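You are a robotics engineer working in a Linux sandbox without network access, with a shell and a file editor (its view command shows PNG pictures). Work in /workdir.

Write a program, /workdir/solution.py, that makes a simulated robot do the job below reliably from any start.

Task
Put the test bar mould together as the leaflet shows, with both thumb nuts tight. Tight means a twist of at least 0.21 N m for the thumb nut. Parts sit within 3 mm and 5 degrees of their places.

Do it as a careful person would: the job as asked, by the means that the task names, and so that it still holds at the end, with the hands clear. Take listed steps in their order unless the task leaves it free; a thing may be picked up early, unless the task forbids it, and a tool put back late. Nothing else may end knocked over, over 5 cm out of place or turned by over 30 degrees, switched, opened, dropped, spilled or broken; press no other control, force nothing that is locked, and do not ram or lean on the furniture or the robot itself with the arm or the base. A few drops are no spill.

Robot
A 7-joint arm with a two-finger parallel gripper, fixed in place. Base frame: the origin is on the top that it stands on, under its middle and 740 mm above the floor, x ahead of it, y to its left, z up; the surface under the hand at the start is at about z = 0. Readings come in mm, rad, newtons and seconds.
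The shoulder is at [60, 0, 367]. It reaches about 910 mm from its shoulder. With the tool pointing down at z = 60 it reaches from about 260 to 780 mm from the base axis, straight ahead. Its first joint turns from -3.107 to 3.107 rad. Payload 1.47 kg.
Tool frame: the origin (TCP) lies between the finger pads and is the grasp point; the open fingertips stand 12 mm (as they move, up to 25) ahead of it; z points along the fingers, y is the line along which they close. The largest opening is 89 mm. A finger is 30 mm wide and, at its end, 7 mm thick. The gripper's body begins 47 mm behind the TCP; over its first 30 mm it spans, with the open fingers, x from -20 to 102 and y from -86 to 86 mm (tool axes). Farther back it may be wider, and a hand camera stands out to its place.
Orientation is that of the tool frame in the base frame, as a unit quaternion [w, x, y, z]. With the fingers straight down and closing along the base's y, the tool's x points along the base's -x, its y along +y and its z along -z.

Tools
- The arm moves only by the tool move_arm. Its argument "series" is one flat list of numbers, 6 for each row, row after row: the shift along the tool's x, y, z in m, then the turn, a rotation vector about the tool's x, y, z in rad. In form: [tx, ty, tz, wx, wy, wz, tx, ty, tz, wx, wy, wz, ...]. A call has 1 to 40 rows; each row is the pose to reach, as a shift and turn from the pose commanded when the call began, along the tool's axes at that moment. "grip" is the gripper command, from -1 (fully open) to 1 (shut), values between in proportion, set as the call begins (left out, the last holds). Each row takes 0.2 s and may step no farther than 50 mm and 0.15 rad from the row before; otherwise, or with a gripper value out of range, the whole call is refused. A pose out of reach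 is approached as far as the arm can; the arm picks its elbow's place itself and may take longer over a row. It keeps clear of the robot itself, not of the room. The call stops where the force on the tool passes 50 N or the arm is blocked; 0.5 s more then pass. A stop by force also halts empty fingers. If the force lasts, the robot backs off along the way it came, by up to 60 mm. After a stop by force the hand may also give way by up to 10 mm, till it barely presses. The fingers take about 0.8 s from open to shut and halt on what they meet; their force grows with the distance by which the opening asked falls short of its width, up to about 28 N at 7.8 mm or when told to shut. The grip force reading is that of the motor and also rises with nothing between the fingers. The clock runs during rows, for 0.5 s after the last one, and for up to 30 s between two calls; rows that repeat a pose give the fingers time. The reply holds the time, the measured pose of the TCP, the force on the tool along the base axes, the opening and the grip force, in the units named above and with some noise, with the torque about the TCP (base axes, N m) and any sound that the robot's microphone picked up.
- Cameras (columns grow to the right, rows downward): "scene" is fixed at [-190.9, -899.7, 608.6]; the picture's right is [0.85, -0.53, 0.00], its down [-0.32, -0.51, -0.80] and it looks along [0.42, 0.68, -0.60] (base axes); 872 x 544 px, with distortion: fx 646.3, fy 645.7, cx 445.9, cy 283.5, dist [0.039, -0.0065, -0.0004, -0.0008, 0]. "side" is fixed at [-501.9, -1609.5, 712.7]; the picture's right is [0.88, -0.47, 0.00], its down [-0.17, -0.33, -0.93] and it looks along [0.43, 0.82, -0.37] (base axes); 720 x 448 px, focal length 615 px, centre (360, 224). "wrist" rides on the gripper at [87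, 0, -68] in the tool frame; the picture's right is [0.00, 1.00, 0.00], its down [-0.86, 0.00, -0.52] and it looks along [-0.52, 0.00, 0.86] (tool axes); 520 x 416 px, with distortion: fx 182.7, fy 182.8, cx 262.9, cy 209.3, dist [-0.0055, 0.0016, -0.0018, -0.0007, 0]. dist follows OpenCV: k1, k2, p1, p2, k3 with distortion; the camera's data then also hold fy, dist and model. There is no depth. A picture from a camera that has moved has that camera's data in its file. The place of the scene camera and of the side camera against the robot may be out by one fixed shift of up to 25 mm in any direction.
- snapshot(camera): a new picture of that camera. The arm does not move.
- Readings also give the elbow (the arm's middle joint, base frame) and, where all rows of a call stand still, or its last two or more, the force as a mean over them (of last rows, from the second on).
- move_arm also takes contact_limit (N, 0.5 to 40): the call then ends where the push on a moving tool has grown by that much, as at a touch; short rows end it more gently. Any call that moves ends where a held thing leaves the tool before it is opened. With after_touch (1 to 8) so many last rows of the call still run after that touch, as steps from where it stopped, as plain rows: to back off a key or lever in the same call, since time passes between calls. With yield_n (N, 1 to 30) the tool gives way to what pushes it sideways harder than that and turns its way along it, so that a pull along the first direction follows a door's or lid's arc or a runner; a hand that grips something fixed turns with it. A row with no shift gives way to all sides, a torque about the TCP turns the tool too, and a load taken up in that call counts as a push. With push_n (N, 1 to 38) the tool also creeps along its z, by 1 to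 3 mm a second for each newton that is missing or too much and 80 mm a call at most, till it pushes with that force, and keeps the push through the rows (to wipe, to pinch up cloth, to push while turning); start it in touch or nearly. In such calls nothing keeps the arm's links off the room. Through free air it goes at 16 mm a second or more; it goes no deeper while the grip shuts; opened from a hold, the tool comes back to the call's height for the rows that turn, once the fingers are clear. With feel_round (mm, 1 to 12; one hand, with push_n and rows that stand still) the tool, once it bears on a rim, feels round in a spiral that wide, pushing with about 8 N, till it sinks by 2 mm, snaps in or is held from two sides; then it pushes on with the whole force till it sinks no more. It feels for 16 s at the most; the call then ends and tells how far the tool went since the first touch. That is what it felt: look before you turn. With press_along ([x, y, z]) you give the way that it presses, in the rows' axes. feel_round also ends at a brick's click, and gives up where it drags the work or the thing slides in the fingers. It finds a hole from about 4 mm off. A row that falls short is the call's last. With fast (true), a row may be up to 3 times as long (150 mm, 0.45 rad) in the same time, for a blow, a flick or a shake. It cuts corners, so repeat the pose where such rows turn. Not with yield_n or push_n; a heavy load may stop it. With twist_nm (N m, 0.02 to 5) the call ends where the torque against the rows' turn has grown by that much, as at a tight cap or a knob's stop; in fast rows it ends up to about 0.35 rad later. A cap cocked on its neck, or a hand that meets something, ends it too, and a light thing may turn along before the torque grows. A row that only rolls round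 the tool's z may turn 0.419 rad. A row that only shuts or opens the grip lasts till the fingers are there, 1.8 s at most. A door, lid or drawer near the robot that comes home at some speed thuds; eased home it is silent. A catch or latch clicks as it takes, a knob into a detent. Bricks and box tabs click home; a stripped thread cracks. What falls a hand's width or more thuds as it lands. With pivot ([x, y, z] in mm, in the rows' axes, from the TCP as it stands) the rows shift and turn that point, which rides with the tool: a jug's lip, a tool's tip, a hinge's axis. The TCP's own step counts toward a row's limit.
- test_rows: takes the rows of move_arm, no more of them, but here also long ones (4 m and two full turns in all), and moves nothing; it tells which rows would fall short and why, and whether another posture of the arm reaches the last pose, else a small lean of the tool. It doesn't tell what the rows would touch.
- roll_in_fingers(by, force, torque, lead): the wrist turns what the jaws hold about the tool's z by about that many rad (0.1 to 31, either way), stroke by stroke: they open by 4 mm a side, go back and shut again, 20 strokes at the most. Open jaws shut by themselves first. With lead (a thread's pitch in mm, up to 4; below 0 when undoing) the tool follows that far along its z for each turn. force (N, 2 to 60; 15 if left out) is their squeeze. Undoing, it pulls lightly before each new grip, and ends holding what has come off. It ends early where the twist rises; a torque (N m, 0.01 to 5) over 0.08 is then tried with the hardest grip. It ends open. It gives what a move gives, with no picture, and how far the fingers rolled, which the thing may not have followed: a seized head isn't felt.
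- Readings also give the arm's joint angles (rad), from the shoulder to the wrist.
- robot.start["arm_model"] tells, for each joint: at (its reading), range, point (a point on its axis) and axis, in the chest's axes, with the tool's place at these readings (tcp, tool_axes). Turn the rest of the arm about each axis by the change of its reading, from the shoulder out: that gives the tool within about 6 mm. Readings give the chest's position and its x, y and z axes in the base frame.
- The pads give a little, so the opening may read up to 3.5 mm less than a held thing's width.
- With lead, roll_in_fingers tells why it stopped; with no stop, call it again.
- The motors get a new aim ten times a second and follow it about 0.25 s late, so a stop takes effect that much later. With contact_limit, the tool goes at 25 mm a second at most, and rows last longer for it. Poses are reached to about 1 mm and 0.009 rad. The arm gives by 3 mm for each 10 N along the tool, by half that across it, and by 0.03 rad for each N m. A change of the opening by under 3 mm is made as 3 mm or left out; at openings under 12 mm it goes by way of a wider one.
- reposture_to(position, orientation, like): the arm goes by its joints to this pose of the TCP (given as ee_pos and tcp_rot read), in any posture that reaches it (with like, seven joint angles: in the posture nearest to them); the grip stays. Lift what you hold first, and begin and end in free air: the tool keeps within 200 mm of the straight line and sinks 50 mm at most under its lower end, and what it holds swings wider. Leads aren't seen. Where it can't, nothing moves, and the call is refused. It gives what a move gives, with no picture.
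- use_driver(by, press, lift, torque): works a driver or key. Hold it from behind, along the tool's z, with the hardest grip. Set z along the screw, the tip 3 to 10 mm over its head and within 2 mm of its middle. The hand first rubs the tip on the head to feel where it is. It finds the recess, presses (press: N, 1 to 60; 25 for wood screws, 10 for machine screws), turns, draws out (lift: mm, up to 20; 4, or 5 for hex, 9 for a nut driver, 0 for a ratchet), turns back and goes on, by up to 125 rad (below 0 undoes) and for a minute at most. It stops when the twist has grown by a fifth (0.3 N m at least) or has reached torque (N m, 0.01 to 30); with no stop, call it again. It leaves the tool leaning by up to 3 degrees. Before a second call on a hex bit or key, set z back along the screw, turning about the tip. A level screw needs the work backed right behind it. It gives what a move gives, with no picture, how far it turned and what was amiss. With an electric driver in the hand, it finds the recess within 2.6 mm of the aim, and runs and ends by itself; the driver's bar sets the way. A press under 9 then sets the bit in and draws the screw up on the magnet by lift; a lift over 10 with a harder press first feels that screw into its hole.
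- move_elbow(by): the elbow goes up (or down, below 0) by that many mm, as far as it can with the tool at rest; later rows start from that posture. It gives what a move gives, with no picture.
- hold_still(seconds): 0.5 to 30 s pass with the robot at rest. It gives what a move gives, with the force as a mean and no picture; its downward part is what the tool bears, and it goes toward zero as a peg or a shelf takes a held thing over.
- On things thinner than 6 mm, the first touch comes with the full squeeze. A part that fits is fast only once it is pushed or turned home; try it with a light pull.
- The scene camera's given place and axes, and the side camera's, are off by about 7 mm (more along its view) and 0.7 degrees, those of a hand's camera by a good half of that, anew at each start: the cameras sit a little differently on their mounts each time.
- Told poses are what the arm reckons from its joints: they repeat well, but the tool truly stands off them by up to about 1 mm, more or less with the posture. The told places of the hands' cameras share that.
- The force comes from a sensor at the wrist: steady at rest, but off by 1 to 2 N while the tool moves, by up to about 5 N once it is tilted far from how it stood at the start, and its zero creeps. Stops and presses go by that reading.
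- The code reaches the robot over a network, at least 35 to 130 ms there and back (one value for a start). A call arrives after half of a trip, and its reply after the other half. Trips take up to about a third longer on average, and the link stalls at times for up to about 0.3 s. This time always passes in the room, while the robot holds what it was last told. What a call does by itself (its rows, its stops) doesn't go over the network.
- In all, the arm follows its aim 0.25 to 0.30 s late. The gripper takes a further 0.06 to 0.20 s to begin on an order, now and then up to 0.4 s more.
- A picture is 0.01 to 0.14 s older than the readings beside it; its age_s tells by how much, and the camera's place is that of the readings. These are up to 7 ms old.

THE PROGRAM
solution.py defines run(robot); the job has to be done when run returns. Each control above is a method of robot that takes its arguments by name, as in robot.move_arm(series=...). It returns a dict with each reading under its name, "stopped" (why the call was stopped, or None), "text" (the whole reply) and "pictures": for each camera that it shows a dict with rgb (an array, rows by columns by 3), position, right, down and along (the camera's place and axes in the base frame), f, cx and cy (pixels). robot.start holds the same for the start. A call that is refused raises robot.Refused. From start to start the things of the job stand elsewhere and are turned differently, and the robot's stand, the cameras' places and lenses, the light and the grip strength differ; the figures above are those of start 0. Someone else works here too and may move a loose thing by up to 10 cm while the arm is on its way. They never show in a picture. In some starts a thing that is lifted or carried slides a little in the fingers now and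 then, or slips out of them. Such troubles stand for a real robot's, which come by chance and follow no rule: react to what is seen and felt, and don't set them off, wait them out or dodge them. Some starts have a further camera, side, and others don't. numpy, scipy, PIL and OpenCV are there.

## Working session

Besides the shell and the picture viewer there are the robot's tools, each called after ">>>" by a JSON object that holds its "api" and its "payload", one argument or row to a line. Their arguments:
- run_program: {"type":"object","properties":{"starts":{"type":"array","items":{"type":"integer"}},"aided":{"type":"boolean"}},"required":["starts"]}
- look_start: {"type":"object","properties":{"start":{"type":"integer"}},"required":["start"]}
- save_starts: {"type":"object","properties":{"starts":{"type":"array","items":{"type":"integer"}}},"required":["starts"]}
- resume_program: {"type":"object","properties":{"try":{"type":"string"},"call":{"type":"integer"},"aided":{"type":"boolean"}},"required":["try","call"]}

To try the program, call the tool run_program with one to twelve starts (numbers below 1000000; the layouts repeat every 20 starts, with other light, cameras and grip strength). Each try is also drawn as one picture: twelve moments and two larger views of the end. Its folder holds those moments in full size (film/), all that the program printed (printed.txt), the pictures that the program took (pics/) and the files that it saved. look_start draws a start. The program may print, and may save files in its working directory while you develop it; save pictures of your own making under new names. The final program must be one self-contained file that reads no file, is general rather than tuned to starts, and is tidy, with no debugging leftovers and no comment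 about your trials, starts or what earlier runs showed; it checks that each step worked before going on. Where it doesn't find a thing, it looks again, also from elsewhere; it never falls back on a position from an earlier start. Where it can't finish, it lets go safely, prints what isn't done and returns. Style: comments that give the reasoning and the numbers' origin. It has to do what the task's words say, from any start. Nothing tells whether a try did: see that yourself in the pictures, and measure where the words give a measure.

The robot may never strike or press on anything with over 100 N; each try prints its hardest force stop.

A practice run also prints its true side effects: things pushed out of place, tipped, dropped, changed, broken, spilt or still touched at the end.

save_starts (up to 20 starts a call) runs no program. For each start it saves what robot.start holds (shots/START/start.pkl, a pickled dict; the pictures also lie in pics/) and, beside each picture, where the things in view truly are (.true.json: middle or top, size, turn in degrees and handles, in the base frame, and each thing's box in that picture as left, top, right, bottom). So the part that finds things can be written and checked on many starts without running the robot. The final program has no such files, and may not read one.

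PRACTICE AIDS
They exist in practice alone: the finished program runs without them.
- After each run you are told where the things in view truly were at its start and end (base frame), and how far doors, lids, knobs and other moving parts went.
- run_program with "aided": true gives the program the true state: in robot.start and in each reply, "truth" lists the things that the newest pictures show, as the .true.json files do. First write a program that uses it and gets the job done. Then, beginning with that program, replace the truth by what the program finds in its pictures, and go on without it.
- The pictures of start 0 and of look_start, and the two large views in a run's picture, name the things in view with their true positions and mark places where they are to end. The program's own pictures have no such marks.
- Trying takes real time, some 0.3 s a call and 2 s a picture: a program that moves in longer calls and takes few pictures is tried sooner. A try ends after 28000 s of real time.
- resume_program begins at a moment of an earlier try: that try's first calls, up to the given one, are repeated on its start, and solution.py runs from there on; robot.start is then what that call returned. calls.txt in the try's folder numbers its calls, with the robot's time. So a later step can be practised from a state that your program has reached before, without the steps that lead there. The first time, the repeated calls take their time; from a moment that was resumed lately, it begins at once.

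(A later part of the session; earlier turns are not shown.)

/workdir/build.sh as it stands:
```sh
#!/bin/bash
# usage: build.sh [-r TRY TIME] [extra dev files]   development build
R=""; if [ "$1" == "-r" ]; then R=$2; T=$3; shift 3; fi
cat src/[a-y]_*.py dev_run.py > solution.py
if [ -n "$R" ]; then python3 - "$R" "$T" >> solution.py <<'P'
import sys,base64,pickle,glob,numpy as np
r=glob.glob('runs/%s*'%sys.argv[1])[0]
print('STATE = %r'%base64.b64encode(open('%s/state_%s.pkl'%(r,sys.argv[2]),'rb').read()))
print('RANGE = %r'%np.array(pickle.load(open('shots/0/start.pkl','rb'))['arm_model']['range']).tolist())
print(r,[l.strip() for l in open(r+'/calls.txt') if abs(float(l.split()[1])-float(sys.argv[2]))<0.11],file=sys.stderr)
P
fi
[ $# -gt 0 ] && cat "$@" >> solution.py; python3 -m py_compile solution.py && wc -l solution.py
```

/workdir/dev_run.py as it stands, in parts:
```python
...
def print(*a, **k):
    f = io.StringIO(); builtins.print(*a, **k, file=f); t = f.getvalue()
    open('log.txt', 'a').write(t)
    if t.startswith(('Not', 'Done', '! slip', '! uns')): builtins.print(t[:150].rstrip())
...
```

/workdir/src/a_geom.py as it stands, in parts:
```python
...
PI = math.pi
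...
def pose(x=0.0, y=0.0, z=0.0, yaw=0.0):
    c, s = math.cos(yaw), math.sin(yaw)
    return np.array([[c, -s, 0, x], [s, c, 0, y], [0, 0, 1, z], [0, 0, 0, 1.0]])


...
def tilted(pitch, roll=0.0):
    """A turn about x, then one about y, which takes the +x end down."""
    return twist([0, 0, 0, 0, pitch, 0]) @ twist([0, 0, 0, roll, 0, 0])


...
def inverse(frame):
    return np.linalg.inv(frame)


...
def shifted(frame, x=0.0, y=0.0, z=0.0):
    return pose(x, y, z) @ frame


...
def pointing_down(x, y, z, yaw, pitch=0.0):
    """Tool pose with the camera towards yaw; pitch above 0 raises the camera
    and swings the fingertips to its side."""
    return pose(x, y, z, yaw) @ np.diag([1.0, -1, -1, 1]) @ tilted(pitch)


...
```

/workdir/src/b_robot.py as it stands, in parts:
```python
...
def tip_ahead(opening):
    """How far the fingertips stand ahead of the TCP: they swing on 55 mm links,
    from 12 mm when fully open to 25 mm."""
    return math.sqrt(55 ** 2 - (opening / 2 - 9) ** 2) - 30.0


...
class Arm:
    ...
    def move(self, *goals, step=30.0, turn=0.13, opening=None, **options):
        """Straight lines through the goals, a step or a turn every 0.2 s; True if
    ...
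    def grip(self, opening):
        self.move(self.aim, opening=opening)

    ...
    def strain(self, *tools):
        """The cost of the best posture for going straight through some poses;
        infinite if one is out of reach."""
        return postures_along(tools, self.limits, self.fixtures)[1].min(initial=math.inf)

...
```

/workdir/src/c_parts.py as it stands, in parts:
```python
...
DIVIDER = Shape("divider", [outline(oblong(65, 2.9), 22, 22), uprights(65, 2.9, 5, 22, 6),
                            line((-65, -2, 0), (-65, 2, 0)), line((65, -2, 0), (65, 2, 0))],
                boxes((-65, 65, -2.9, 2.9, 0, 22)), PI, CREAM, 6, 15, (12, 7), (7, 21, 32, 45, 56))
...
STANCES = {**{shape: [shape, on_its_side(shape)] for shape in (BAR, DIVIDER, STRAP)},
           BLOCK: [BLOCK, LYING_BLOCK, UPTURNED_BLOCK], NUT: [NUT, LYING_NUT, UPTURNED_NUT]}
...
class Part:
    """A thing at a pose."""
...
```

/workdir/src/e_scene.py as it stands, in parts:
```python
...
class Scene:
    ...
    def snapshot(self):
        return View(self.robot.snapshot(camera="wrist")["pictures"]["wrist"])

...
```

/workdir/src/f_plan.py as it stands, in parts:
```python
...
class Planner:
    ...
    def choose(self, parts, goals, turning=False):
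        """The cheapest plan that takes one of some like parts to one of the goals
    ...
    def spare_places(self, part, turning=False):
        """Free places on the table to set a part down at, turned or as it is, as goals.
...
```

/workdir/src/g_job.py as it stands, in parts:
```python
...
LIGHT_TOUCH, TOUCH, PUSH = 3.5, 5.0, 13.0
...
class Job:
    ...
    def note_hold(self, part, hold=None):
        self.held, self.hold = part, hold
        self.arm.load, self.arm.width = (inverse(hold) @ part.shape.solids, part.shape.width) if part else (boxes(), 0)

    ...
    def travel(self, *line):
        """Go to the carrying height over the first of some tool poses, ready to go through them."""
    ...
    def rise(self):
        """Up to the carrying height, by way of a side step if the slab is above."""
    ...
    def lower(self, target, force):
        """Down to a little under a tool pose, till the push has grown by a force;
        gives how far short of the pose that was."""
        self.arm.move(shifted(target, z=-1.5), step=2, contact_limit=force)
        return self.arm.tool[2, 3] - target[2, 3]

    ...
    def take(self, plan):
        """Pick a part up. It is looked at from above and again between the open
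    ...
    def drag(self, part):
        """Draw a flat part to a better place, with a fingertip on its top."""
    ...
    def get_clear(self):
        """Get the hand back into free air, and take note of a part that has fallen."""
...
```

```bash
cd /workdir; grep -v "^OFF\|^confirm\|^trip\|^plan" runs/041_start38/log.txt | cut -c1-200
```

```text
grip 21.8 [ 0.2 -0.8  0.4] [0.17 -0.67 -0.12|0.003 0.006 0.003]
   stood 2.4 [450.0, 26.0, 65.0] -84.0 90 o 21.8 [-0.1 -0.8  0.5] True [ 0.   -0.03  0.11] 1041.8
   press [450.0, 26.0, 65.0] 103.0 90 o 21.8 [-1.3 -0.7  5.7] False [-0.07  0.03  0.09] 1042.7
   press [440.0, 36.0, 64.0] -45.0 90 o 21.8 [ 0.2 -1.  -0.7] False [ 0.04 -0.01  0.08] 1044.4
   press [430.0, 45.0, 69.0] -45.0 90 o 21.8 [ 0.  -1.3 -0.8] False [ 0.09 -0.03  0.11] 1046.3
grip 21.8 [ 0.3 -0.6 -0.3] [0.76 -0.26 -1.02|-0.000 0.003 -0.001]
   stood 1.1 [450.0, 26.0, 65.0] -15.0 90 o 21.8 [-0.1 -1.2 -0.3] True [-0.03 -0.02  0.12] 1088.0
   press [450.0, 26.0, 65.0] -38.0 90 o 21.8 [-1.5 -0.8  5.2] False [-0.12  0.01  0.08] 1089.0
   press [439.0, 36.0, 64.0] 135.0 90 o 21.8 [ 0.3 -1.  -1. ] False [ 0.01 -0.04  0.07] 1090.7
   press [430.0, 44.0, 69.0] 135.0 90 o 21.8 [ 0.2 -1.3 -0.7] False [ 0.09 -0.01  0.08] 1092.5
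grip 21.8 [ 0.  -0.6 -0.4] [1.01 -0.05 -1.85|-0.001 0.002 0.008]
   stood 1.0 [450.0, 26.0, 65.0] 128.0 90 o 21.8 [-0.1 -0.5 -0.1] True [-0.01 -0.05  0.07] 1134.0
   press [450.0, 26.0, 65.0] 120.0 90 o 21.8 [-1.4 -0.4  5.5] False [-0.08 -0.01  0.05] 1134.9
   press [439.0, 36.0, 64.0] -45.0 90 o 21.8 [ 0.  -0.8 -0.7] False [ 0.05 -0.01  0.08] 1136.7
   press [430.0, 45.0, 70.0] -45.0 90 o 21.8 [ 0.2 -0.8 -0.4] False [0.09 0.02 0.05] 1138.4
grip 21.8 [-0.1 -0.6 -0.4] [-0.02 -0.42 -0.55|-0.003 0.005 -0.003]
   stood 2.6 [450.0, 25.0, 65.0] 18.0 90 o 21.8 [ 0.  -0.9  0. ] True [-0.06 -0.08  0.08] 1197.0
   press [450.0, 25.0, 65.0] 52.0 90 o 21.8 [-1.6 -0.7  5.3] False [-0.09 -0.03  0.1 ] 1198.0
   press [439.0, 36.0, 65.0] -45.0 90 o 21.8 [ 0.2 -0.9 -0.8] False [ 0.03 -0.02  0.07] 1199.7
   press [430.0, 45.0, 69.0] -45.0 90 o 21.8 [ 0.1 -0.8 -0.9] False [ 0.05 -0.02  0.05] 1201.5
```

```bash
cd /workdir && cat > dev_stand.py <<'E'

def tru(job, tilt=45):
    r = job.robot.snapshot(camera='scene')
    return sorted([t for t in r['truth'] if 'divider strip' in t['name'] and t['centre'][1] > -200 and abs(t['centre'][2] - 29) > 1], key=lambda t: -t['centre'][0])[0]
def say(job, tag):
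    t = tru(job); print('  ', tag, t['centre'], t['yaw'], t['tilt'], 'o %.1f' % job.arm.opening, job.arm.force, bool(job.arm.stopped), '%.1f' % job.robot.time); return t
def run(robot):
    job = Job(robot); arm, sc, pl = job.arm, job.scene, job.planner; FLAT = STANCES[DIVIDER][1]; sc.lost = []; n = 0; END = FLAT.onto
    global holds; _holds = holds
    H = [(0, pointing_down(8, 0, 0.9 + 15 * math.sin(1.0), 0, 1.0) @ pose(z=-tip_ahead(22)))]
    holds = lambda shape, turning: H if shape is FLAT and turning else _holds(shape, turning)
    for trial in range(8):
        try:
            t = tru(job); sc.loose = [p for p in sc.loose if not isinstance(p.shape, Tipped)]; sc.lost = []
            part = Part(FLAT, pose(*t['centre'][:2], 0, math.radians(t['yaw']))); sc.loose.append(part); arm.grip(FLAT.opening)
            plan = pl.choose([part], pl.spare_places(part, True), True)
            if not plan: job.drag(part); continue
            job.take(plan); at = sc.plate.at @ plan.goal; foot = at @ FLAT.turn
            LEAN, FAST = [(0.06, False), (0.06, True), (0.03, False), (0.09, False)][n % 4]; n += 1
            corner = at @ pose(65, 0, 6); stand = corner @ tilted(LEAN) @ inverse(corner) @ at @ job.hold
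            axis = pose(*(corner @ tilted(LEAN) @ inverse(corner) @ at @ pose(0, 0, 3))[:2, 3])
            arcs = [[axis @ pose(yaw=s * a) @ inverse(axis) @ stand for a in np.linspace(0, PI / 2, 7)] for s in (1, -1)]
            arc = min(arcs, key=lambda arc: arm.strain(*arc[::2])); print('strain', [round(arm.strain(*a[::2]), 1) for a in arcs], LEAN, FAST)
            job.travel(*arc[::2]); arm.move(shifted(stand, z=25), step=15)
            short = job.lower(shifted(stand, z=-2), LIGHT_TOUCH); say(job, 'stood %.1f' % short)
            dz = (arm.aim - stand)[2, 3] + 0.5; arc = [shifted(a, z=dz) for a in arc]; arm.move(arc[0])
            job.note_hold(None)
            arm.move(*arc[1:], turn=0.3 if FAST else 0.14, opening=24.5, **({'fast': True} if FAST else {})); say(job, 'yawed')
            arm.grip(0); t = say(job, 'shut'); job.robot.snapshot(camera='wrist')
            if abs(arm.opening - 6) < 2: print('OK'); arm.move(shifted(arm.aim, z=3) @ tilted(0, 0.1))
            arm.grip(60); job.robot.hold_still(seconds=1); job.rise(); arm.move(shifted(arm.aim, z=50))
        except (Setback, robot.Refused) as e:
            print('TA', e); job.note_hold(None); arm.grip(35); job.get_clear()
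E
./build.sh -r 038_start38 992.4 dev_stand.py
```

```text
2271 solution.py
runs/038_start38 ['601 992.4 s move_arm']
```

>>> {"api": "resume_program", "payload": {
  "try": "038_start38",
  "call": 601,
  "aided": true
}}

```text
start 38: the program ran to its end; ended at 1317 s after 237 calls; force stops 0; side effects: none; picture: runs/042_start38/film.png
truly, at the start (base frame, mm): slotted end bar middle [235.0, -92.0, 11.0], turned -96.0 degrees; clamp strap middle [264.0, 77.0, 5.0], turned -95.0 degrees; slotted end bar middle [285.0, 9.0, 11.0], turned -94.0 degrees; clamp strap middle [234.0, 144.0, 5.0], turned -86.0 degrees; divider strip middle [136.0, -499.0, 23.0], turned -79.0 degrees; divider strip middle [168.0, -493.0, 23.0], turned -79.0 degrees; divider strip middle [199.0, -486.0, 23.0], turned -79.0 degrees; divider strip middle [230.0, -480.0, 23.0], turned -79.0 degrees; divider strip middle [262.0, -473.0, 23.0], turned -79.0 degrees; stop block middle [153.0, -601.0, 19.0], turned -89.0 degrees; stop block middle [236.0, -637.0, 19.0], turned -117.0 degrees; stop block middle [193.0, -630.0, 19.0], turned -112.0 degrees; thumb nut middle [179.0, -687.0, 9.0], turned -80.0 degrees; thumb nut middle [377.0, -561.0, 9.0], turned -86.0 degrees; divider holder middle [199.0, -486.0, 10.0], turned -79.0 degrees; mould base plate middle [240.0, -250.0, 33.0], turned -90.0 degrees
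truly, at the end (base frame, mm): slotted end bar middle [241.0, -173.0, 29.0], turned 90.0 degrees; clamp strap middle [264.0, 77.0, 5.0], turned -95.0 degrees; slotted end bar middle [241.0, -328.0, 29.0], turned -90.0 degrees; clamp strap middle [234.0, 144.0, 5.0], turned -86.0 degrees; divider strip middle [215.0, -250.0, 29.0], turned -90.0 degrees; divider strip middle [168.0, -493.0, 23.0], turned -79.0 degrees; divider strip middle [393.0, -26.0, 3.0], turned 94.0 degrees; divider strip middle [277.0, -414.0, 10.0], turned -47.0 degrees; divider strip middle [189.0, -251.0, 29.0], turned 90.0 degrees; stop block middle [153.0, -601.0, 19.0], turned -89.0 degrees; stop block middle [236.0, -637.0, 19.0], turned -117.0 degrees; stop block middle [193.0, -630.0, 19.0], turned -112.0 degrees; thumb nut middle [179.0, -687.0, 9.0], turned -80.0 degrees; thumb nut middle [377.0, -561.0, 9.0], turned -86.0 degrees; leaflet middle [535.0, -298.0, 133.0], turned -86.0 degrees; mould base plate middle [240.0, -250.0, 33.0], turned -90.0 degrees
```

```bash
cd /workdir; grep -v "^OFF\|^confirm\|^trip" runs/042_start38/log.txt | cut -c1-150
```

```text
plan 2.7 divider on its side (500.0,-29.0,0.0|-47.0) [-13.01 0.00 -27.01|0.000 1.000 0.000] (-274.8,213.1,65.0|48.4) 0
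grip 21.8 [-0.4 -1.1 -0.2] [0.69 -0.04 -1.25|0.001 0.004 0.001]
strain [np.float64(1.2), np.float64(1.8)] 0.06 False
   stood 2.3 [445.0, 25.0, 65.0] 180.0 90 o 21.8 [ 0.1 -1.   0. ] True 1026.2
   yawed [447.0, 7.0, 60.0] -102.0 83 o 24.8 [ 0.  -0.6 -0.3] False 1030.1
   shut [446.0, 8.0, 60.0] -91.0 74 o 20.4 [ 0.2 -0.9 -0.5] False 1031.7
plan 1.8 divider on its side (466.0,-21.0,0.0|-92.0) [-13.01 0.00 -27.01|0.000 1.000 0.000] (-274.8,213.1,65.0|48.4) 0
grip 21.8 [ 0.3 -1.  -0.3] [0.06 -0.78 -1.88|0.000 -0.001 -0.005]
strain [np.float64(1.2), np.float64(1.8)] 0.06 True
   stood 1.6 [445.0, 25.0, 65.0] 6.0 90 o 21.8 [ 0.2 -0.9  0.4] True 1074.2
   yawed [444.0, 10.0, 65.0] 74.0 80 o 24.5 [-0.1 -0.5 -0.7] False 1077.0
   shut [447.0, 11.0, 65.0] 89.0 70 o 6.1 [ 1.2 -0.3  1.6] False 1078.3
OK
plan 3.1 divider on its side (403.0,-36.0,0.0|39.0) [-13.01 0.00 -27.01|0.000 1.000 0.000] (-274.8,213.1,65.0|48.4) 0
grip 21.8 [-0.1 -0.4 -0.2] [-0.25 0.07 -0.95|-0.003 0.003 0.002]
strain [np.float64(1.1), np.float64(1.3)] 0.03 False
   stood 2.3 [448.0, 25.0, 65.0] -8.0 90 o 21.8 [ 0.4 -0.7  0. ] True 1122.8
   yawed [442.0, 16.0, 66.0] 50.0 98 o 24.8 [ 0.2 -0.5 -0.7] False 1126.8
   shut [448.0, 16.0, 66.0] 87.0 98 o 6.1 [ 1.  -0.4  1.1] False 1128.1
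OK
drag (381.0,14.0,0.0|10.0) [0.00 0.00 30.26|2.362 2.071 0.000] [15.  0.]
drawn (396.6,14.0,30.3|92.3) [ 0.  -0.9  4.9] None
drag (394.0,14.0,0.0|10.0) [0.00 0.00 30.26|2.364 2.069 0.000] [15.  0.]
drawn (410.7,14.7,30.1|91.9) [-0.6 -0.7  6. ] None
drag (407.0,14.0,0.0|10.0) [0.00 0.00 30.26|2.365 2.067 0.000] [15.  0.]
drawn (422.5,14.5,30.2|92.3) [-1.6  0.1  5.2] None
plan 7.9 divider on its side (419.0,14.0,0.0|10.0) [-13.01 0.00 -27.01|0.000 1.000 0.000] (-274.8,213.1,65.0|48.4) 0
grip 21.8 [ 0.5 -0.7  0.2] [0.44 -0.06 -2.07|-0.001 0.001 -0.003]
strain [np.float64(1.2), np.float64(1.9)] 0.09 False
   stood 1.9 [443.0, 25.0, 65.0] -1.0 90 o 21.8 [ 0.3 -0.8  0.1] True 1255.7
   yawed [416.0, -9.0, 3.0] 43.0 90 o 24.5 [ 0.4 -0.5 -0.2] False 1259.7
   shut [416.0, -9.0, 3.0] 43.0 90 o 0.0 [ 0.3 -0.6 -0.9] False 1261.0
plan 3.0 divider on its side (416.0,-9.0,0.0|43.0) [-13.01 0.00 -27.01|0.000 1.000 0.000] (-274.8,213.1,65.0|48.4) 0
grip 21.8 [ 0.4 -0.6 -0.3] [0.61 -0.11 -1.01|-0.002 0.003 0.001]
strain [np.float64(1.2), np.float64(1.8)] 0.06 False
   stood 2.1 [445.0, 25.0, 65.0] 1.0 90 o 21.8 [ 0.1 -0.6  0.4] True 1306.1
   yawed [447.0, 8.0, 61.0] 77.0 96 o 24.8 [ 0.3 -0.4 -0.1] False 1310.0
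   shut [446.0, 9.0, 61.0] 90.0 105 o 20.4 [ 0.6 -0.3 -0.5] False 1311.4
```

```bash
cd /workdir && ls && wc -l src/* && cat build.sh && cat dev_run.py
```

```text
__pycache__
ba0.npy
ba0.py
ba1.py
ba2.py
bak
base1.py
build.sh
cam.py
core.py
dev_drop.py
dev_run.py
dev_stand.py
dev_survey.py
dev_x.py
ed.py
fake.py
kin.py
lg.sh
lib0.py
mont.py
o1.txt
o2.txt
p1.py
p2.py
p3.py
p4.py
p5.py
pics
pidx.py
runs
shots
solution.py
src
start0
t1.pkl
t1.py
t10.py
t11.py
t12.py
t13.py
t14.py
t15.py
t16.py
t17.py
t18.py
t19.py
t2.py
t20.py
t21.py
t22.py
t23.py
t24.py
t25.py
t26.py
t27.py
t28.py
t29.py
t3.py
t30.py
t31.py
t32.py
t33.py
t4.py
t40.py
t41.py
t42.py
t43.py
t44.py
t45.py
t46.py
t47.py
t48.py
t49.py
t5.py
t50.py
t51.py
t6.py
t7.py
t8.py
t9.py
tab.py
v
   175 src/a_geom.py
   403 src/b_robot.py
   217 src/c_parts.py
   364 src/d_see.py
   399 src/e_scene.py
   190 src/f_plan.py
   436 src/g_job.py
  2184 total
#!/bin/bash
# usage: build.sh [-r TRY TIME] [extra dev files]   development build
R=""; if [ "$1" == "-r" ]; then R=$2; T=$3; shift 3; fi
cat src/[a-y]_*.py dev_run.py > solution.py
if [ -n "$R" ]; then python3 - "$R" "$T" >> solution.py <<'P'
import sys,base64,pickle,glob,numpy as np
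r=glob.glob('runs/%s*'%sys.argv[1])[0]
print('STATE = %r'%base64.b64encode(open('%s/state_%s.pkl'%(r,sys.argv[2]),'rb').read()))
print('RANGE = %r'%np.array(pickle.load(open('shots/0/start.pkl','rb'))['arm_model']['range']).tolist())
print(r,[l.strip() for l in open(r+'/calls.txt') if abs(float(l.split()[1])-float(sys.argv[2]))<0.11],file=sys.stderr)
P
fi
[ $# -gt 0 ] && cat "$@" >> solution.py; python3 -m py_compile solution.py && wc -l solution.py

import pickle, base64, re
STATE = None; TAG = ''; JOB = []
import builtins, io
def print(*a, **k):
    f = io.StringIO(); builtins.print(*a, **k, file=f); t = f.getvalue()
    open('log.txt', 'a').write(t)
    if t.startswith(('Not', 'Done', '! slip', '! uns')): builtins.print(t[:150].rstrip())
class Counted:
    refs = 0; truths = []
    def __init__(s, r): s.r, s.start, s.Refused, s.time, s.truth = r, r.start, r.Refused, r.start['time_s'], {}; s.last = r.start
    def __getattr__(s, n):
        def f(**k):
            try: out = getattr(s.r, n)(**k)
            except s.Refused as e:
                s.refs += 1; s.refs < 8 and print('REF', *([np.round(k['position']), np.round(k['like'], 1), np.round(s.last['joint angles'], 1)] if 'like' in k else [n, str(e)[:200]])); raise
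            if 'left the tool' in str(out.get('stopped')) or n != 'test_rows' and re.search('thud|click|crack|sound|heard', out.get('text', '')): print('! slip?', n, out['time_s'], np.round(s.last['ee_pos']), np.round(out['ee_pos']), out['finger_gap'], re.findall('.{0,20}(?:thud|click|crack|sound|heard).{0,30}', out['text']))
            if n == 'reposture_to' and (out['stopped'] or np.abs(np.array(out['joint angles']) - k['like']).max() > 0.25): print('OFF', np.round(s.last['joint angles'], 2), 'like', np.round(k['like'], 2), 'got', np.round(out['joint angles'], 2), np.round(k['position']), np.round(out['ee_pos']))
            if n == 'snapshot': s.truths = (s.truths + [out.get('truth', [])])[-3:]
            s.time = out.get('time_s', s.time); s.last = out if 'joint angles' in out else s.last
            return out
        return f
SH = {s.name: s for s in (PLATE, HOLDER, LEAFLET, *[x for v in STANCES.values() for x in v + [v[1].onto]])}
def dump(job, tag=''):
    sc = job.scene; d = lambda p: p and (p.shape.name, p.at)
    pickle.dump(dict(m=sc.mount, t=sc.told_mount, one=[d(p) for p in (sc.plate, sc.leaflet, sc.holder, job.held)], loose=[d(p) for p in sc.loose],
                     placed=[(k.name, a) for k, a in sc.placed], aim=job.arm.aim, lost=[d(p) for p in sc.lost], opening=job.arm.opening, attempts=job.attempts, hold=job.hold, tag=tag, table=job.arm.table, plan=job.plan and tuple(job.plan)[1:]), open('state_%.1f.pkl' % job.robot.time, 'wb'))
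    print('== %s @%.1f' % (tag, job.robot.time), job.robot.refs or ''); job.robot.refs = 0
def restore(job):
    s = pickle.loads(base64.b64decode(STATE)); sc = job.scene; u = lambda p: p and Part(SH[p[0]], p[1])
    sc.mount, sc.told_mount, job.arm.aim, job.hold = s['m'], s['t'], s['aim'], s['hold']
    sc.plate, sc.leaflet, sc.holder, job.held = map(u, s['one']); sc.loose = [u(p) for p in s['loose']]; [sc.place(SH[k], a) for k, a in s['placed']]
    global TAG; TAG = s.get('tag', ''); job.note_hold(job.held, job.hold); job.plan = s.get('plan') and Plan(job.held, *s['plan'])
    job.grasp = job.hold; sc.survey = lambda: None; sc.lost = [u(p) for p in s.get('lost', [])]; job.attempts = s.get('attempts', 0)
    sc.outline_table(); sc.note_fixtures()
    if s.get('table') is not None: job.arm.table = s['table']
    if TAG == 'setback': job.recover()
_Job = Job
def Job(robot):
    if STATE: robot.start.setdefault('arm_model', {'range': RANGE})
    job = _Job(Counted(robot)); JOB.append(job)
    if STATE: restore(job)
    return job
_recognise = Scene.recognise
def recognise(self, kind, views, centre, radius, expected=None):
    R = _recognise(self, kind, views, centre, radius, expected); job = JOB[0]; dump(job, 'rec')
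    pickle.dump((kind.name, len(views), centre, radius, expected and (expected.shape.name, expected.at), job.robot.truths), open('rec_%.1f.pkl' % job.robot.time, 'wb'))
    T = {tuple(t['centre']): t for T in job.robot.truths for t in T if kind.name.split()[-1] in t['name']}
    known = [carry(p.at, [0, 0, kind.height / 2]) for p in self.loose] + [carry(self.plate.at @ a, [0, 0, kind.height / 2]) for k, a in self.placed]
    print('  true', [(list(map(int, c)), int(t['yaw']), t.get('tilt')) for c, t in T.items() if min([np.linalg.norm(k - c) for k in known], default=99) > 5], 'found', R and R[0].solids[0][:3, 3].round())
    return R
Scene.recognise = recognise
```

```bash
cd /workdir && cat src/g_job.py
```

```text
# ------------------------------------------------------------------- the job

# How far a held part may seem off in its own axes: the camera's place is good to
# about 1 mm, and the part can slide and swing between the pads.
IN_HAND = (1, 1.5, 1, 0.002, 0.015, 0.003)
# Larger slides (down) and swings (about the line between the pads) to search from.
SLIDES = list(itertools.product((0, 3, 6, 9), (0, -0.1, 0.1, -0.2, 0.2)))
# The height at which each kind first meets the mould on its way down.
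ENTRY = {BAR: STUD_TOP, STRAP: STUD_TOP, NUT: STUD_TOP - 1.5, DIVIDER: PLATE_TOP + BAR_HEIGHT,
         BLOCK: PLATE_TOP + BAR_HEIGHT}
# Chamfers catch an error of about a millimetre. If a part does not go in, it is
# tried again and turned a little; on a second visit, moved that much to each side.
NUDGES = ([pose(), pose(), pose(yaw=0.015), pose(yaw=-0.015)],
          [pose(), pose(1.3), pose(-1.3), pose(0, 1.3), pose(0, -1.3)])
# Forces in N: the least that the sensor tells in a move, a sure touch, and a push
# that beats the friction on a pin.
LIGHT_TOUCH, TOUCH, PUSH = 3.5, 5.0, 13.0
# Twists in N m. The task asks for 0.21; a third more covers the sensor's error.
TIGHT, TWIST_STOP = 0.28, 0.32
RUN_DOWN = 2 * PI * THREAD_LENGTH / THREAD_PITCH


class Job:
    def __init__(self, robot):
        self.arm = Arm(robot)
        self.robot = robot  #dev
        self.scene = Scene(robot, self.arm)
        self.planner = Planner(self.arm, self.scene)
        # The held part and its plan, and the tool's pose in its frame: as it was
        # grasped, and as last seen.
        self.held = self.plan = self.grasp = self.hold = None
        self.attempts, self.rolled = 0, 0.0

    def note_hold(self, part, hold=None):
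        self.held, self.hold = part, hold
        self.arm.load, self.arm.width = (inverse(hold) @ part.shape.solids, part.shape.width) if part else (boxes(), 0)

    def over(self, tool, height=None):
        """A tool pose, raised till all that the hand carries is at a height."""
        short = (height or self.scene.headroom()) - lowest(tool @ self.arm.carried())
        return shifted(tool, z=max(0, short))

    def travel(self, *line):
        """Go to the carrying height over the first of some tool poses, ready to go through them."""
        try:
            self.arm.travel(self.scene.obstacles(), self.over(backed_off(line[0])), *line)
        except Setback:
            if not self.arm.has_lost_load():
                self.planner.shunned.append(line[0])
            raise

    def rise(self):
        """Up to the carrying height, by way of a side step if the slab is above."""
        low = backed_off(self.arm.aim)
        top = self.over(low)
        for reach, way in itertools.product((0, 25, 50, 90), np.arange(8) * PI / 4):
            x, y = reach * math.cos(way), reach * math.sin(way)
            corners = [low, shifted(low, x, y), shifted(top, x, y)]
            if all(clearance(tool @ self.arm.load, SLAB) > 4 for tool in steps_through(corners, 15, 1)):
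                self.arm.move(*(corners if reach else [low, top]), step=15)
                return

    def lower(self, target, force):
        """Down to a little under a tool pose, till the push has grown by a force;
        gives how far short of the pose that was."""
        self.arm.move(shifted(target, z=-1.5), step=2, contact_limit=force)
        return self.arm.tool[2, 3] - target[2, 3]

    # ---- taking and putting down

    def approach(self, part, hold):
        """Go over a loose part, look at it, and come down to a tool pose in its frame."""
        planned = part.at @ hold
        self.travel(planned)
        view = self.scene.look()
        self.scene.confirm(view, part)
        if distance(planned, part.at @ hold) > 5:
            raise Setback("the %s lies differently than planned for" % part.shape.name)
        target = view.to_arm @ part.at @ hold
        entry = backed_off(target)
        self.arm.move(self.over(entry), self.over(entry, max(50, highest(part.solids) + 10)), step=15)
        # A fingertip may come to rest on what the part lies on.
        if not self.arm.move(entry, target, step=5, contact_limit=6) and self.arm.tool[2, 3] > target[2, 3] + 2.5:
            print(self.arm.stopped)  #dev
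            self.planner.shunned.append(planned)
            self.scene.lose(part)
            raise Setback("the fingers did not get to the %s" % part.shape.name)

    def take(self, plan):
        """Pick a part up. It is looked at from above and again between the open
        fingers, since someone may move it while the hand is on its way."""
        arm, scene, (part, start, hold, _) = self.arm, self.scene, plan
        shape, part.at = part.shape, start
        self.approach(part, hold)
        view, start = scene.look(), part.at
        scene.confirm(view, part, AS_SEEN)
        held_at = inverse(part.at) @ view.tool
        part.at = shifted(start, *(part.at - start)[:2, 3])
        if np.abs(held_at[:2, 3] - hold[:2, 3]).max() > 3.5:
            raise Setback("the %s has shifted" % shape.name)
        arm.grip(0)
        print('grip %.1f' % arm.opening, arm.force, six(inverse(hold) @ held_at))  #dev
        if abs(arm.opening - shape.width) > PAD_GIVE:
            arm.grip(shape.opening)
            scene.lose(part)
            raise Setback("the fingers missed the %s" % shape.name)
        # Closing centres the part and squares it to the pads.
        self.plan, self.attempts = plan, 0
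        self.grasp = shifted(hold, *(held_at - hold)[:3, 3] * [1, 0, 1])
        self.note_hold(part, self.grasp)
        scene.loose.remove(part)
        self.rise()

    def look_in_hand(self):
        """A picture that tells the held part's place between the fingers."""
        part, view = self.held, self.scene.look(past_load=False)
        starts = [shifted(view.tool @ tilted(swing) @ inverse(self.grasp), z=-slide)
                  for slide, swing in SLIDES]
        refit(part, [view], IN_HAND, boxes(), starts, 0.88)
        print('hand', six(self.grasp @ inverse(view.tool) @ part.at), '%.2f %d' % match(part, [view], boxes()), end=' ')  #dev
        self.note_hold(part, inverse(part.at) @ view.tool)
        if distance(self.grasp, self.hold) > 2.5:
            self.grasp = self.hold
        view.mask(part.solids)
        return view

    def release(self, at):
        """Let go of the held part, which is now at a pose, and give it."""
        part = self.held
        self.arm.grip(part.shape.opening)
        self.note_hold(None)
        part.at = at
        self.scene.loose.append(part)
        self.rise()
        return part

    def set_down(self, places):
        """Put the held part at the easiest of some places in the plate's frame."""
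        scene, part = self.scene, self.held
        # The hold is known to some mm only, so the fingertips may seem to reach under the part.
        raised = shifted(scene.plate.at, z=4)
        for _, place in self.planner.best_places(part.shape, places, raised, self.hold, scene.around()):
            at = scene.plate.at @ place
            self.travel(at @ self.hold)
            self.arm.move(shifted(at @ self.hold, z=25), step=15)
            # It may have slid down in the fingers by some mm.
            if self.lower(shifted(at @ self.hold, z=-2), LIGHT_TOUCH) < 14:
                # A tall part topples if it is pressed down, or if the fingers snap off it.
                self.arm.move(shifted(self.arm.aim, z=1.5))
                self.arm.grip(self.arm.opening + 1.2)
                self.release(at)
                if at[2, 2] < 0.5:
                    # It has been turned over, and a new look has to tell how it stands now.
                    part.shape, part.at = part.shape.onto, at @ part.shape.turn
                    scene.lose(part)
                return
            self.rise()
        raise Setback("no place was found to put the %s down" % part.shape.name)

    def put_aside(self):
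        part = self.held
        turnings = (False, True) if isinstance(part.shape, Tipped) else (False,)
        self.set_down([place for turning in turnings for place in self.planner.spare_places(part, turning)])

    def drag(self, part):
        """Draw a flat part to a better place, with a fingertip on its top."""
        arm = self.arm
        arm.grip(0)
        hold, shift = self.planner.drag(part)
        print('drag', show(part.at), six(hold), shift.round())  #dev
        self.approach(part, shifted(hold, z=4))
        self.lower(shifted(arm.aim, z=-7), TOUCH)
        # The arm gives about 2 mm under the 9 N or so that hold the part.
        pressing = shifted(arm.aim, z=-2.5)
        arm.move(pressing, shifted(pressing, *shift), step=8)
        print('drawn', show(arm.tool), arm.force, arm.stopped)  #dev
        self.rise()
        part.at = shifted(part.at, *shift)
        self.scene.lose(part)

    def fetch(self, shape, goals):
        """Take a part so that it can go to one of the goals. One that has fallen over
        is first turned upright, and one that lies badly moved to a better place."""
        scene, planner = self.scene, self.planner
        for _ in range(8):
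            scene.search(shape)
            # One that has fallen comes first: it may be in the way of the others.
            fallen = [part for part in scene.lying(shape) if part.shape is not shape or part.at[2, 3] > PLATE_TOP - 3]
            parts = fallen[:1] or scene.lying(shape)
            if not parts:
                raise Setback("no %s was found" % shape.name)
            self.arm.grip(parts[0].shape.opening)
            upright = parts[0].shape is shape
            plan = planner.choose(parts, goals if upright else planner.spare_places(parts[0], True), not upright)
            if plan and upright:
                self.take(plan)
                return
            plan = plan or planner.choose(parts, planner.spare_places(parts[0]))
            if plan:
                self.take(plan)
                self.set_down([(0, plan.goal)])
            else:
                self.drag(min(parts, key=lambda part: np.linalg.norm(part.at[:3, 3] - SHOULDER)))
        raise Setback("no way was found to take the %s" % shape.name)

    # ---- putting in

    def measure(self, views):
        """Add a picture to those of this visit to the mould, and give the mould's
        pose as the arm would reach it."""
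        views.append(self.look_in_hand())
        return views[-1].to_arm @ self.scene.mould_in([views[0], views[-1]][:len(views)])

    def insert(self, goal):
        """Lower the held part to a pose in the plate's frame, at or over its seat. The
        first look is from over the plate's middle, where edges show on both sides,
        and a little farther from the robot, where the arm has more room."""
        arm, shape, views = self.arm, self.held.shape, []
        aside = self.scene.plate.at @ shifted(goal, x=-goal[0, 3]) @ self.hold
        outward = aside[:2, 3] - SHOULDER[:2]
        arm.travel(self.scene.obstacles(), self.over(shifted(aside, *(25 * outward / np.linalg.norm(outward)))))
        plate, depth = self.measure(views), ENTRY[shape] - goal[2, 3]
        self.travel(plate @ goal @ self.hold)
        for index, nudge in enumerate(NUDGES[self.attempts > 1]):
            if not arm.move(plate @ pose(z=depth + 5) @ goal @ self.hold, step=5, contact_limit=TOUCH + 2):
                raise Setback("something lies over the %s's place" % shape.name)
            plate = self.measure(views)
            lower = self.hook_in if shape is DIVIDER else self.slip_on
            short = lower(plate @ goal @ nudge, depth)
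            print('in short %.1f' % short, arm.force, six(inverse(plate @ goal) @ arm.tool @ inverse(self.hold)), bool(arm.stopped))  #dev
            # After a stop, the hand eases off by up to 2.5 mm. A part that keeps ending
            # a little higher may hang lower than it seems; the look afterwards will tell.
            if short < min(4 + 3 * index, depth / 2.4):
                return
            arm.move(shifted(arm.aim, z=depth + 5 - short), step=10)
        raise Setback("the %s did not go in" % shape.name)

    def slip_on(self, at, depth):
        """Lower a part with holes onto its pins; gives how far short of `at` it ends."""
        arm, target = self.arm, at @ self.hold
        arm.move(shifted(target, z=depth + 4))
        short = self.lower(target, TOUCH)
        print('down %.1f' % short, end=' ')  #dev
        # Feeling round is for a part on the rim: one on a pin would drag the plate.
        if short > depth - 2.5:
            arm.feel(3, PUSH - 3)
            target[:2, 3], short = arm.tool[:2, 3], arm.tool[2, 3] - target[2, 3]
            print('feel %.1f' % short, arm.stopped and arm.stopped[16:50], end=' ')  #dev
        return self.lower(target, PUSH) if 3.5 < short < depth - 2.5 else short

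    def hook_in(self, at, depth):
        """Lower a divider into its slots. It has little play lengthwise and would swing
        in the fingers if one end caught. So one end goes in first, well clear of its
        slot's back, and slides up to that; then the other end comes down."""
        arm, hand, others = self.arm, hand_boxes(DIVIDER.width), self.scene.solids()

        def dipped(end, along, up, share=1.0):
            # Tilted by 0.11 rad, the ends are 14 mm apart in height; the low one goes 7 mm in.
            corner = pose(end * DIVIDER.length / 2, 0, 7)
            tilt = corner @ tilted(0.11 * end * share) @ inverse(corner)
            return at @ pose(end * along, 0, depth - 7 + up) @ tilt @ self.hold

        ends = sorted((1, -1), key=lambda end: self.planner.effort(dipped(end, 0, 0), hand, others))
        end = next((end for end in ends if arm.can_move(dipped(end, -3, 11), dipped(end, -3, 0),
                                                        dipped(end, 2, 0), at @ self.hold)), None)
        if end is None:
            arm.shunned.append(arm.joints)
            raise Setback("the arm has no room to tilt the divider")
        arm.move(dipped(end, -3, 11), step=10)
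        if not arm.move(dipped(end, -3, 0), step=1.5, contact_limit=3.5):
            caught = (arm.tool - dipped(end, -3, 0))[2, 3]
            if caught > 3:
                print('low end caught', end=' ')  #dev
                return depth - 7 + caught
        # The sensor's noise can end a move early; the back is about 1 mm beyond the middle position.
        for _ in range(2):
            arm.move(dipped(end, 4.5, 0), step=0.5, contact_limit=3)
            # It stays 0.3 mm into the touch, so that the arm's slack can't take it away.
            along = end * at[:3, 0] @ (arm.tool - dipped(end, 0, 0))[:3, 3] + 0.3
            if along > -1:
                break
        print('end', end, 'along %.1f' % along, bool(arm.stopped), end=' ')  #dev
        arm.move(*[dipped(end, along, 0, share) for share in np.linspace(5 / 6, 0, 6)], contact_limit=4)
        print('level', bool(arm.stopped), end=' ')  #dev
        # With both ends in, it goes back to the middle of its play.
        return self.lower(at @ pose(end * (along - 1.3)) @ self.hold, TOUCH + 2)

    def fill(self, shape, seat):
        """Bring a part to its seat. A nut is let go where its thread begins, and a
        divider may be let go part way in if the slab leaves the hand no room."""
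        scene = self.scene
        lifts = {NUT: [THREAD_LENGTH], DIVIDER: [0, 4, 8, 12, 15]}.get(shape, [0])
        goals = shape.alike([(z / 3, pose(z=z) @ seat) for z in lifts])
        if self.held and self.attempts != 1:
            # It was on its way to a spare place, or has twice failed to go in with this hold.
            self.planner.shunned.append(scene.plate.at @ self.plan.goal @ self.plan.hold)
            self.attempts = 0
            self.put_aside()
        if not self.held:
            self.fetch(shape, goals)
        self.attempts += 1
        self.insert(self.plan.goal)
        rest = goals[0][1]
        part = self.release(scene.plate.at @ rest)
        if not scene.seated(part, rest, [scene.look()]):
            scene.lose(part)
            raise Setback("the %s does not sit in its place" % shape.name)
        scene.loose.remove(part)
        scene.place(shape, seat)

    def roll_nut(self, start, end, quick):
        """One stroke between two tool poses; gives the twist on the nut at its end."""
        arm = self.arm
        # Rows may roll fast only if they do nothing else, and a stop leaves the tool a little off the axis.
        on_axis = start @ pose(yaw=heading(inverse(start) @ arm.aim))
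        if not np.allclose(on_axis, arm.aim):
            arm.move(on_axis)
        arm.move(start, turn=0.41)
        zero = arm.torque[2]
        arm.grip(0)
        print('grip %.1f' % arm.opening, arm.force, '%.2f' % (arm.torque[2] - zero), end=' ')  #dev
        if abs(arm.opening - NUT.width) > PAD_GIVE:
            raise Setback("the fingers missed the nut")
        arm.move(end, turn=0.41 if quick else 0.08, twist_nm=TWIST_STOP / 2 if quick else TWIST_STOP)
        self.rolled += max(0.5, angle_between(start, arm.tool))
        print('roll %.1f' % self.rolled, show(arm.tool), arm.force, '%.2f' % (arm.torque[2] - zero), arm.stopped, end=' ')  #dev
        if arm.stopped:
            # A stop lets the arm's spring relax; this winds it up again.
            arm.move(arm.aim @ pose(yaw=0.03))
        print('%.2f' % (arm.torque[2] - zero))  #dev
        return arm.torque[2] - zero

    def tighten(self, seat):
        """Screw a nut down, stroke by stroke, till the wrist measures the twist.
        The strokes are plain rows, which keep the tool on the stud's axis."""
        arm, scene = self.arm, self.scene
        arm.grip(NUT.opening)
        line = self.planner.stroke(seat)
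        self.travel(*line)
        view = scene.look()
        stud = view.to_arm @ scene.mould_in([view]) @ seat
        start, end = (shifted(tool, *(stud - scene.plate.at @ seat)[:3, 3]) for tool in line)
        arm.move(self.over(start))
        if not arm.move(start, step=4, contact_limit=TOUCH):
            raise Setback("the fingers did not get round the nut")
        twisted = 0.0
        while twisted < TIGHT:
            if self.rolled > 2.2 * RUN_DOWN:
                raise Setback("the nut turns on and on")
            try:
                # A stop takes 0.3 s, so the pace is slow wherever the nut may be nearly down.
                twisted = self.roll_nut(start, end, self.rolled < RUN_DOWN - 6 and twisted < 0.1)
            finally:
                arm.grip(NUT.opening)
        self.rise()
        if not scene.seated(Part(NUT, scene.plate.at @ seat), seat, [scene.look()]):
            raise Setback("the nut is not down on its strap")

    # ---- the whole

    def get_clear(self):
        """Get the hand back into free air, and take note of a part that has fallen."""
        arm, part = self.arm, self.held
        if arm.has_lost_load():
            part.at = arm.tool @ inverse(self.hold)
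            print('! dropped', part.shape.name, part.at[:3, 3].round())  #dev
            self.scene.lost.append(part)
            self.note_hold(None)
        if lowest(arm.aim @ arm.carried()) < self.scene.headroom() - 5:
            self.rise()

    def recover(self):
        self.get_clear()
        if self.scene.mould_in_doubt:
            self.scene.find_mould_again()

    def persist(self, step, *arguments):
        """Do a step, and again after each setback."""
        self.arm.shunned, self.planner.shunned, self.rolled = [], [], 0.0
        for attempt in range(12):
            try:
                if attempt:
                    self.recover()
                return step(*arguments)
            except (Setback, self.arm.robot.Refused) as trouble:
                print("Trying again:", trouble)
                dump(self, 'setback')  #dev
        raise Setback("it went wrong twelve times")

    def complete(self, shape, places):
        """Do one step of the leaflet, till a look from all sides finds it done."""
        for _ in range(4):
            for seat in self.scene.vacant(shape, places):
                dump(self, shape.name)  #dev
                self.persist(self.fill, shape, seat)
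                if shape is NUT:
                    dump(self, 'tighten')  #dev
                    self.persist(self.tighten, seat)
            # A nut has been looked at once tight, and must not be pulled at.
            if shape is not NUT:
                dump(self, 'inspect')  #dev
                self.persist(self.scene.inspect, shape)
            if not self.scene.vacant(shape, places):
                return
        raise Setback("one would not stay in its place")

    def put_down_here(self):
        """The last resort: straight down to a touch, and open."""
        self.lower(at_height(self.arm.aim, self.arm.carried(), 0), TOUCH)
        self.release(self.arm.tool @ inverse(self.hold))

    def let_go(self):
        """Leave things safe: a held part on the table, the hand open and clear."""
        for step in (self.put_aside, self.put_aside, self.put_down_here, None):
            with contextlib.suppress(Setback, self.arm.robot.Refused):
                self.get_clear()
                if self.held and step:
                    step()


def run(robot):
    job, steps = Job(robot), seats()
    try:
        job.scene.survey()
        while steps:
            if any(kind is steps[min(1, len(steps) - 1)][0] for kind, _ in job.scene.placed) and len(steps) > 1 or not job.scene.vacant(*steps[0]) and TAG not in ('inspect', 'tighten'): steps.pop(0); continue  #dev
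            if TAG == 'tighten': job.persist(job.tighten, job.scene.placed[-1][1])  #dev
            job.complete(*steps[0])
            steps.pop(0)
        print("Done.")
    except (Setback, robot.Refused) as trouble:
        job.let_go()
        print("Not done: the %s (%s)." % (", ".join(shape.name + "s" for shape, _ in steps), trouble))
    except SystemExit:  #dev
        pass  #dev
```

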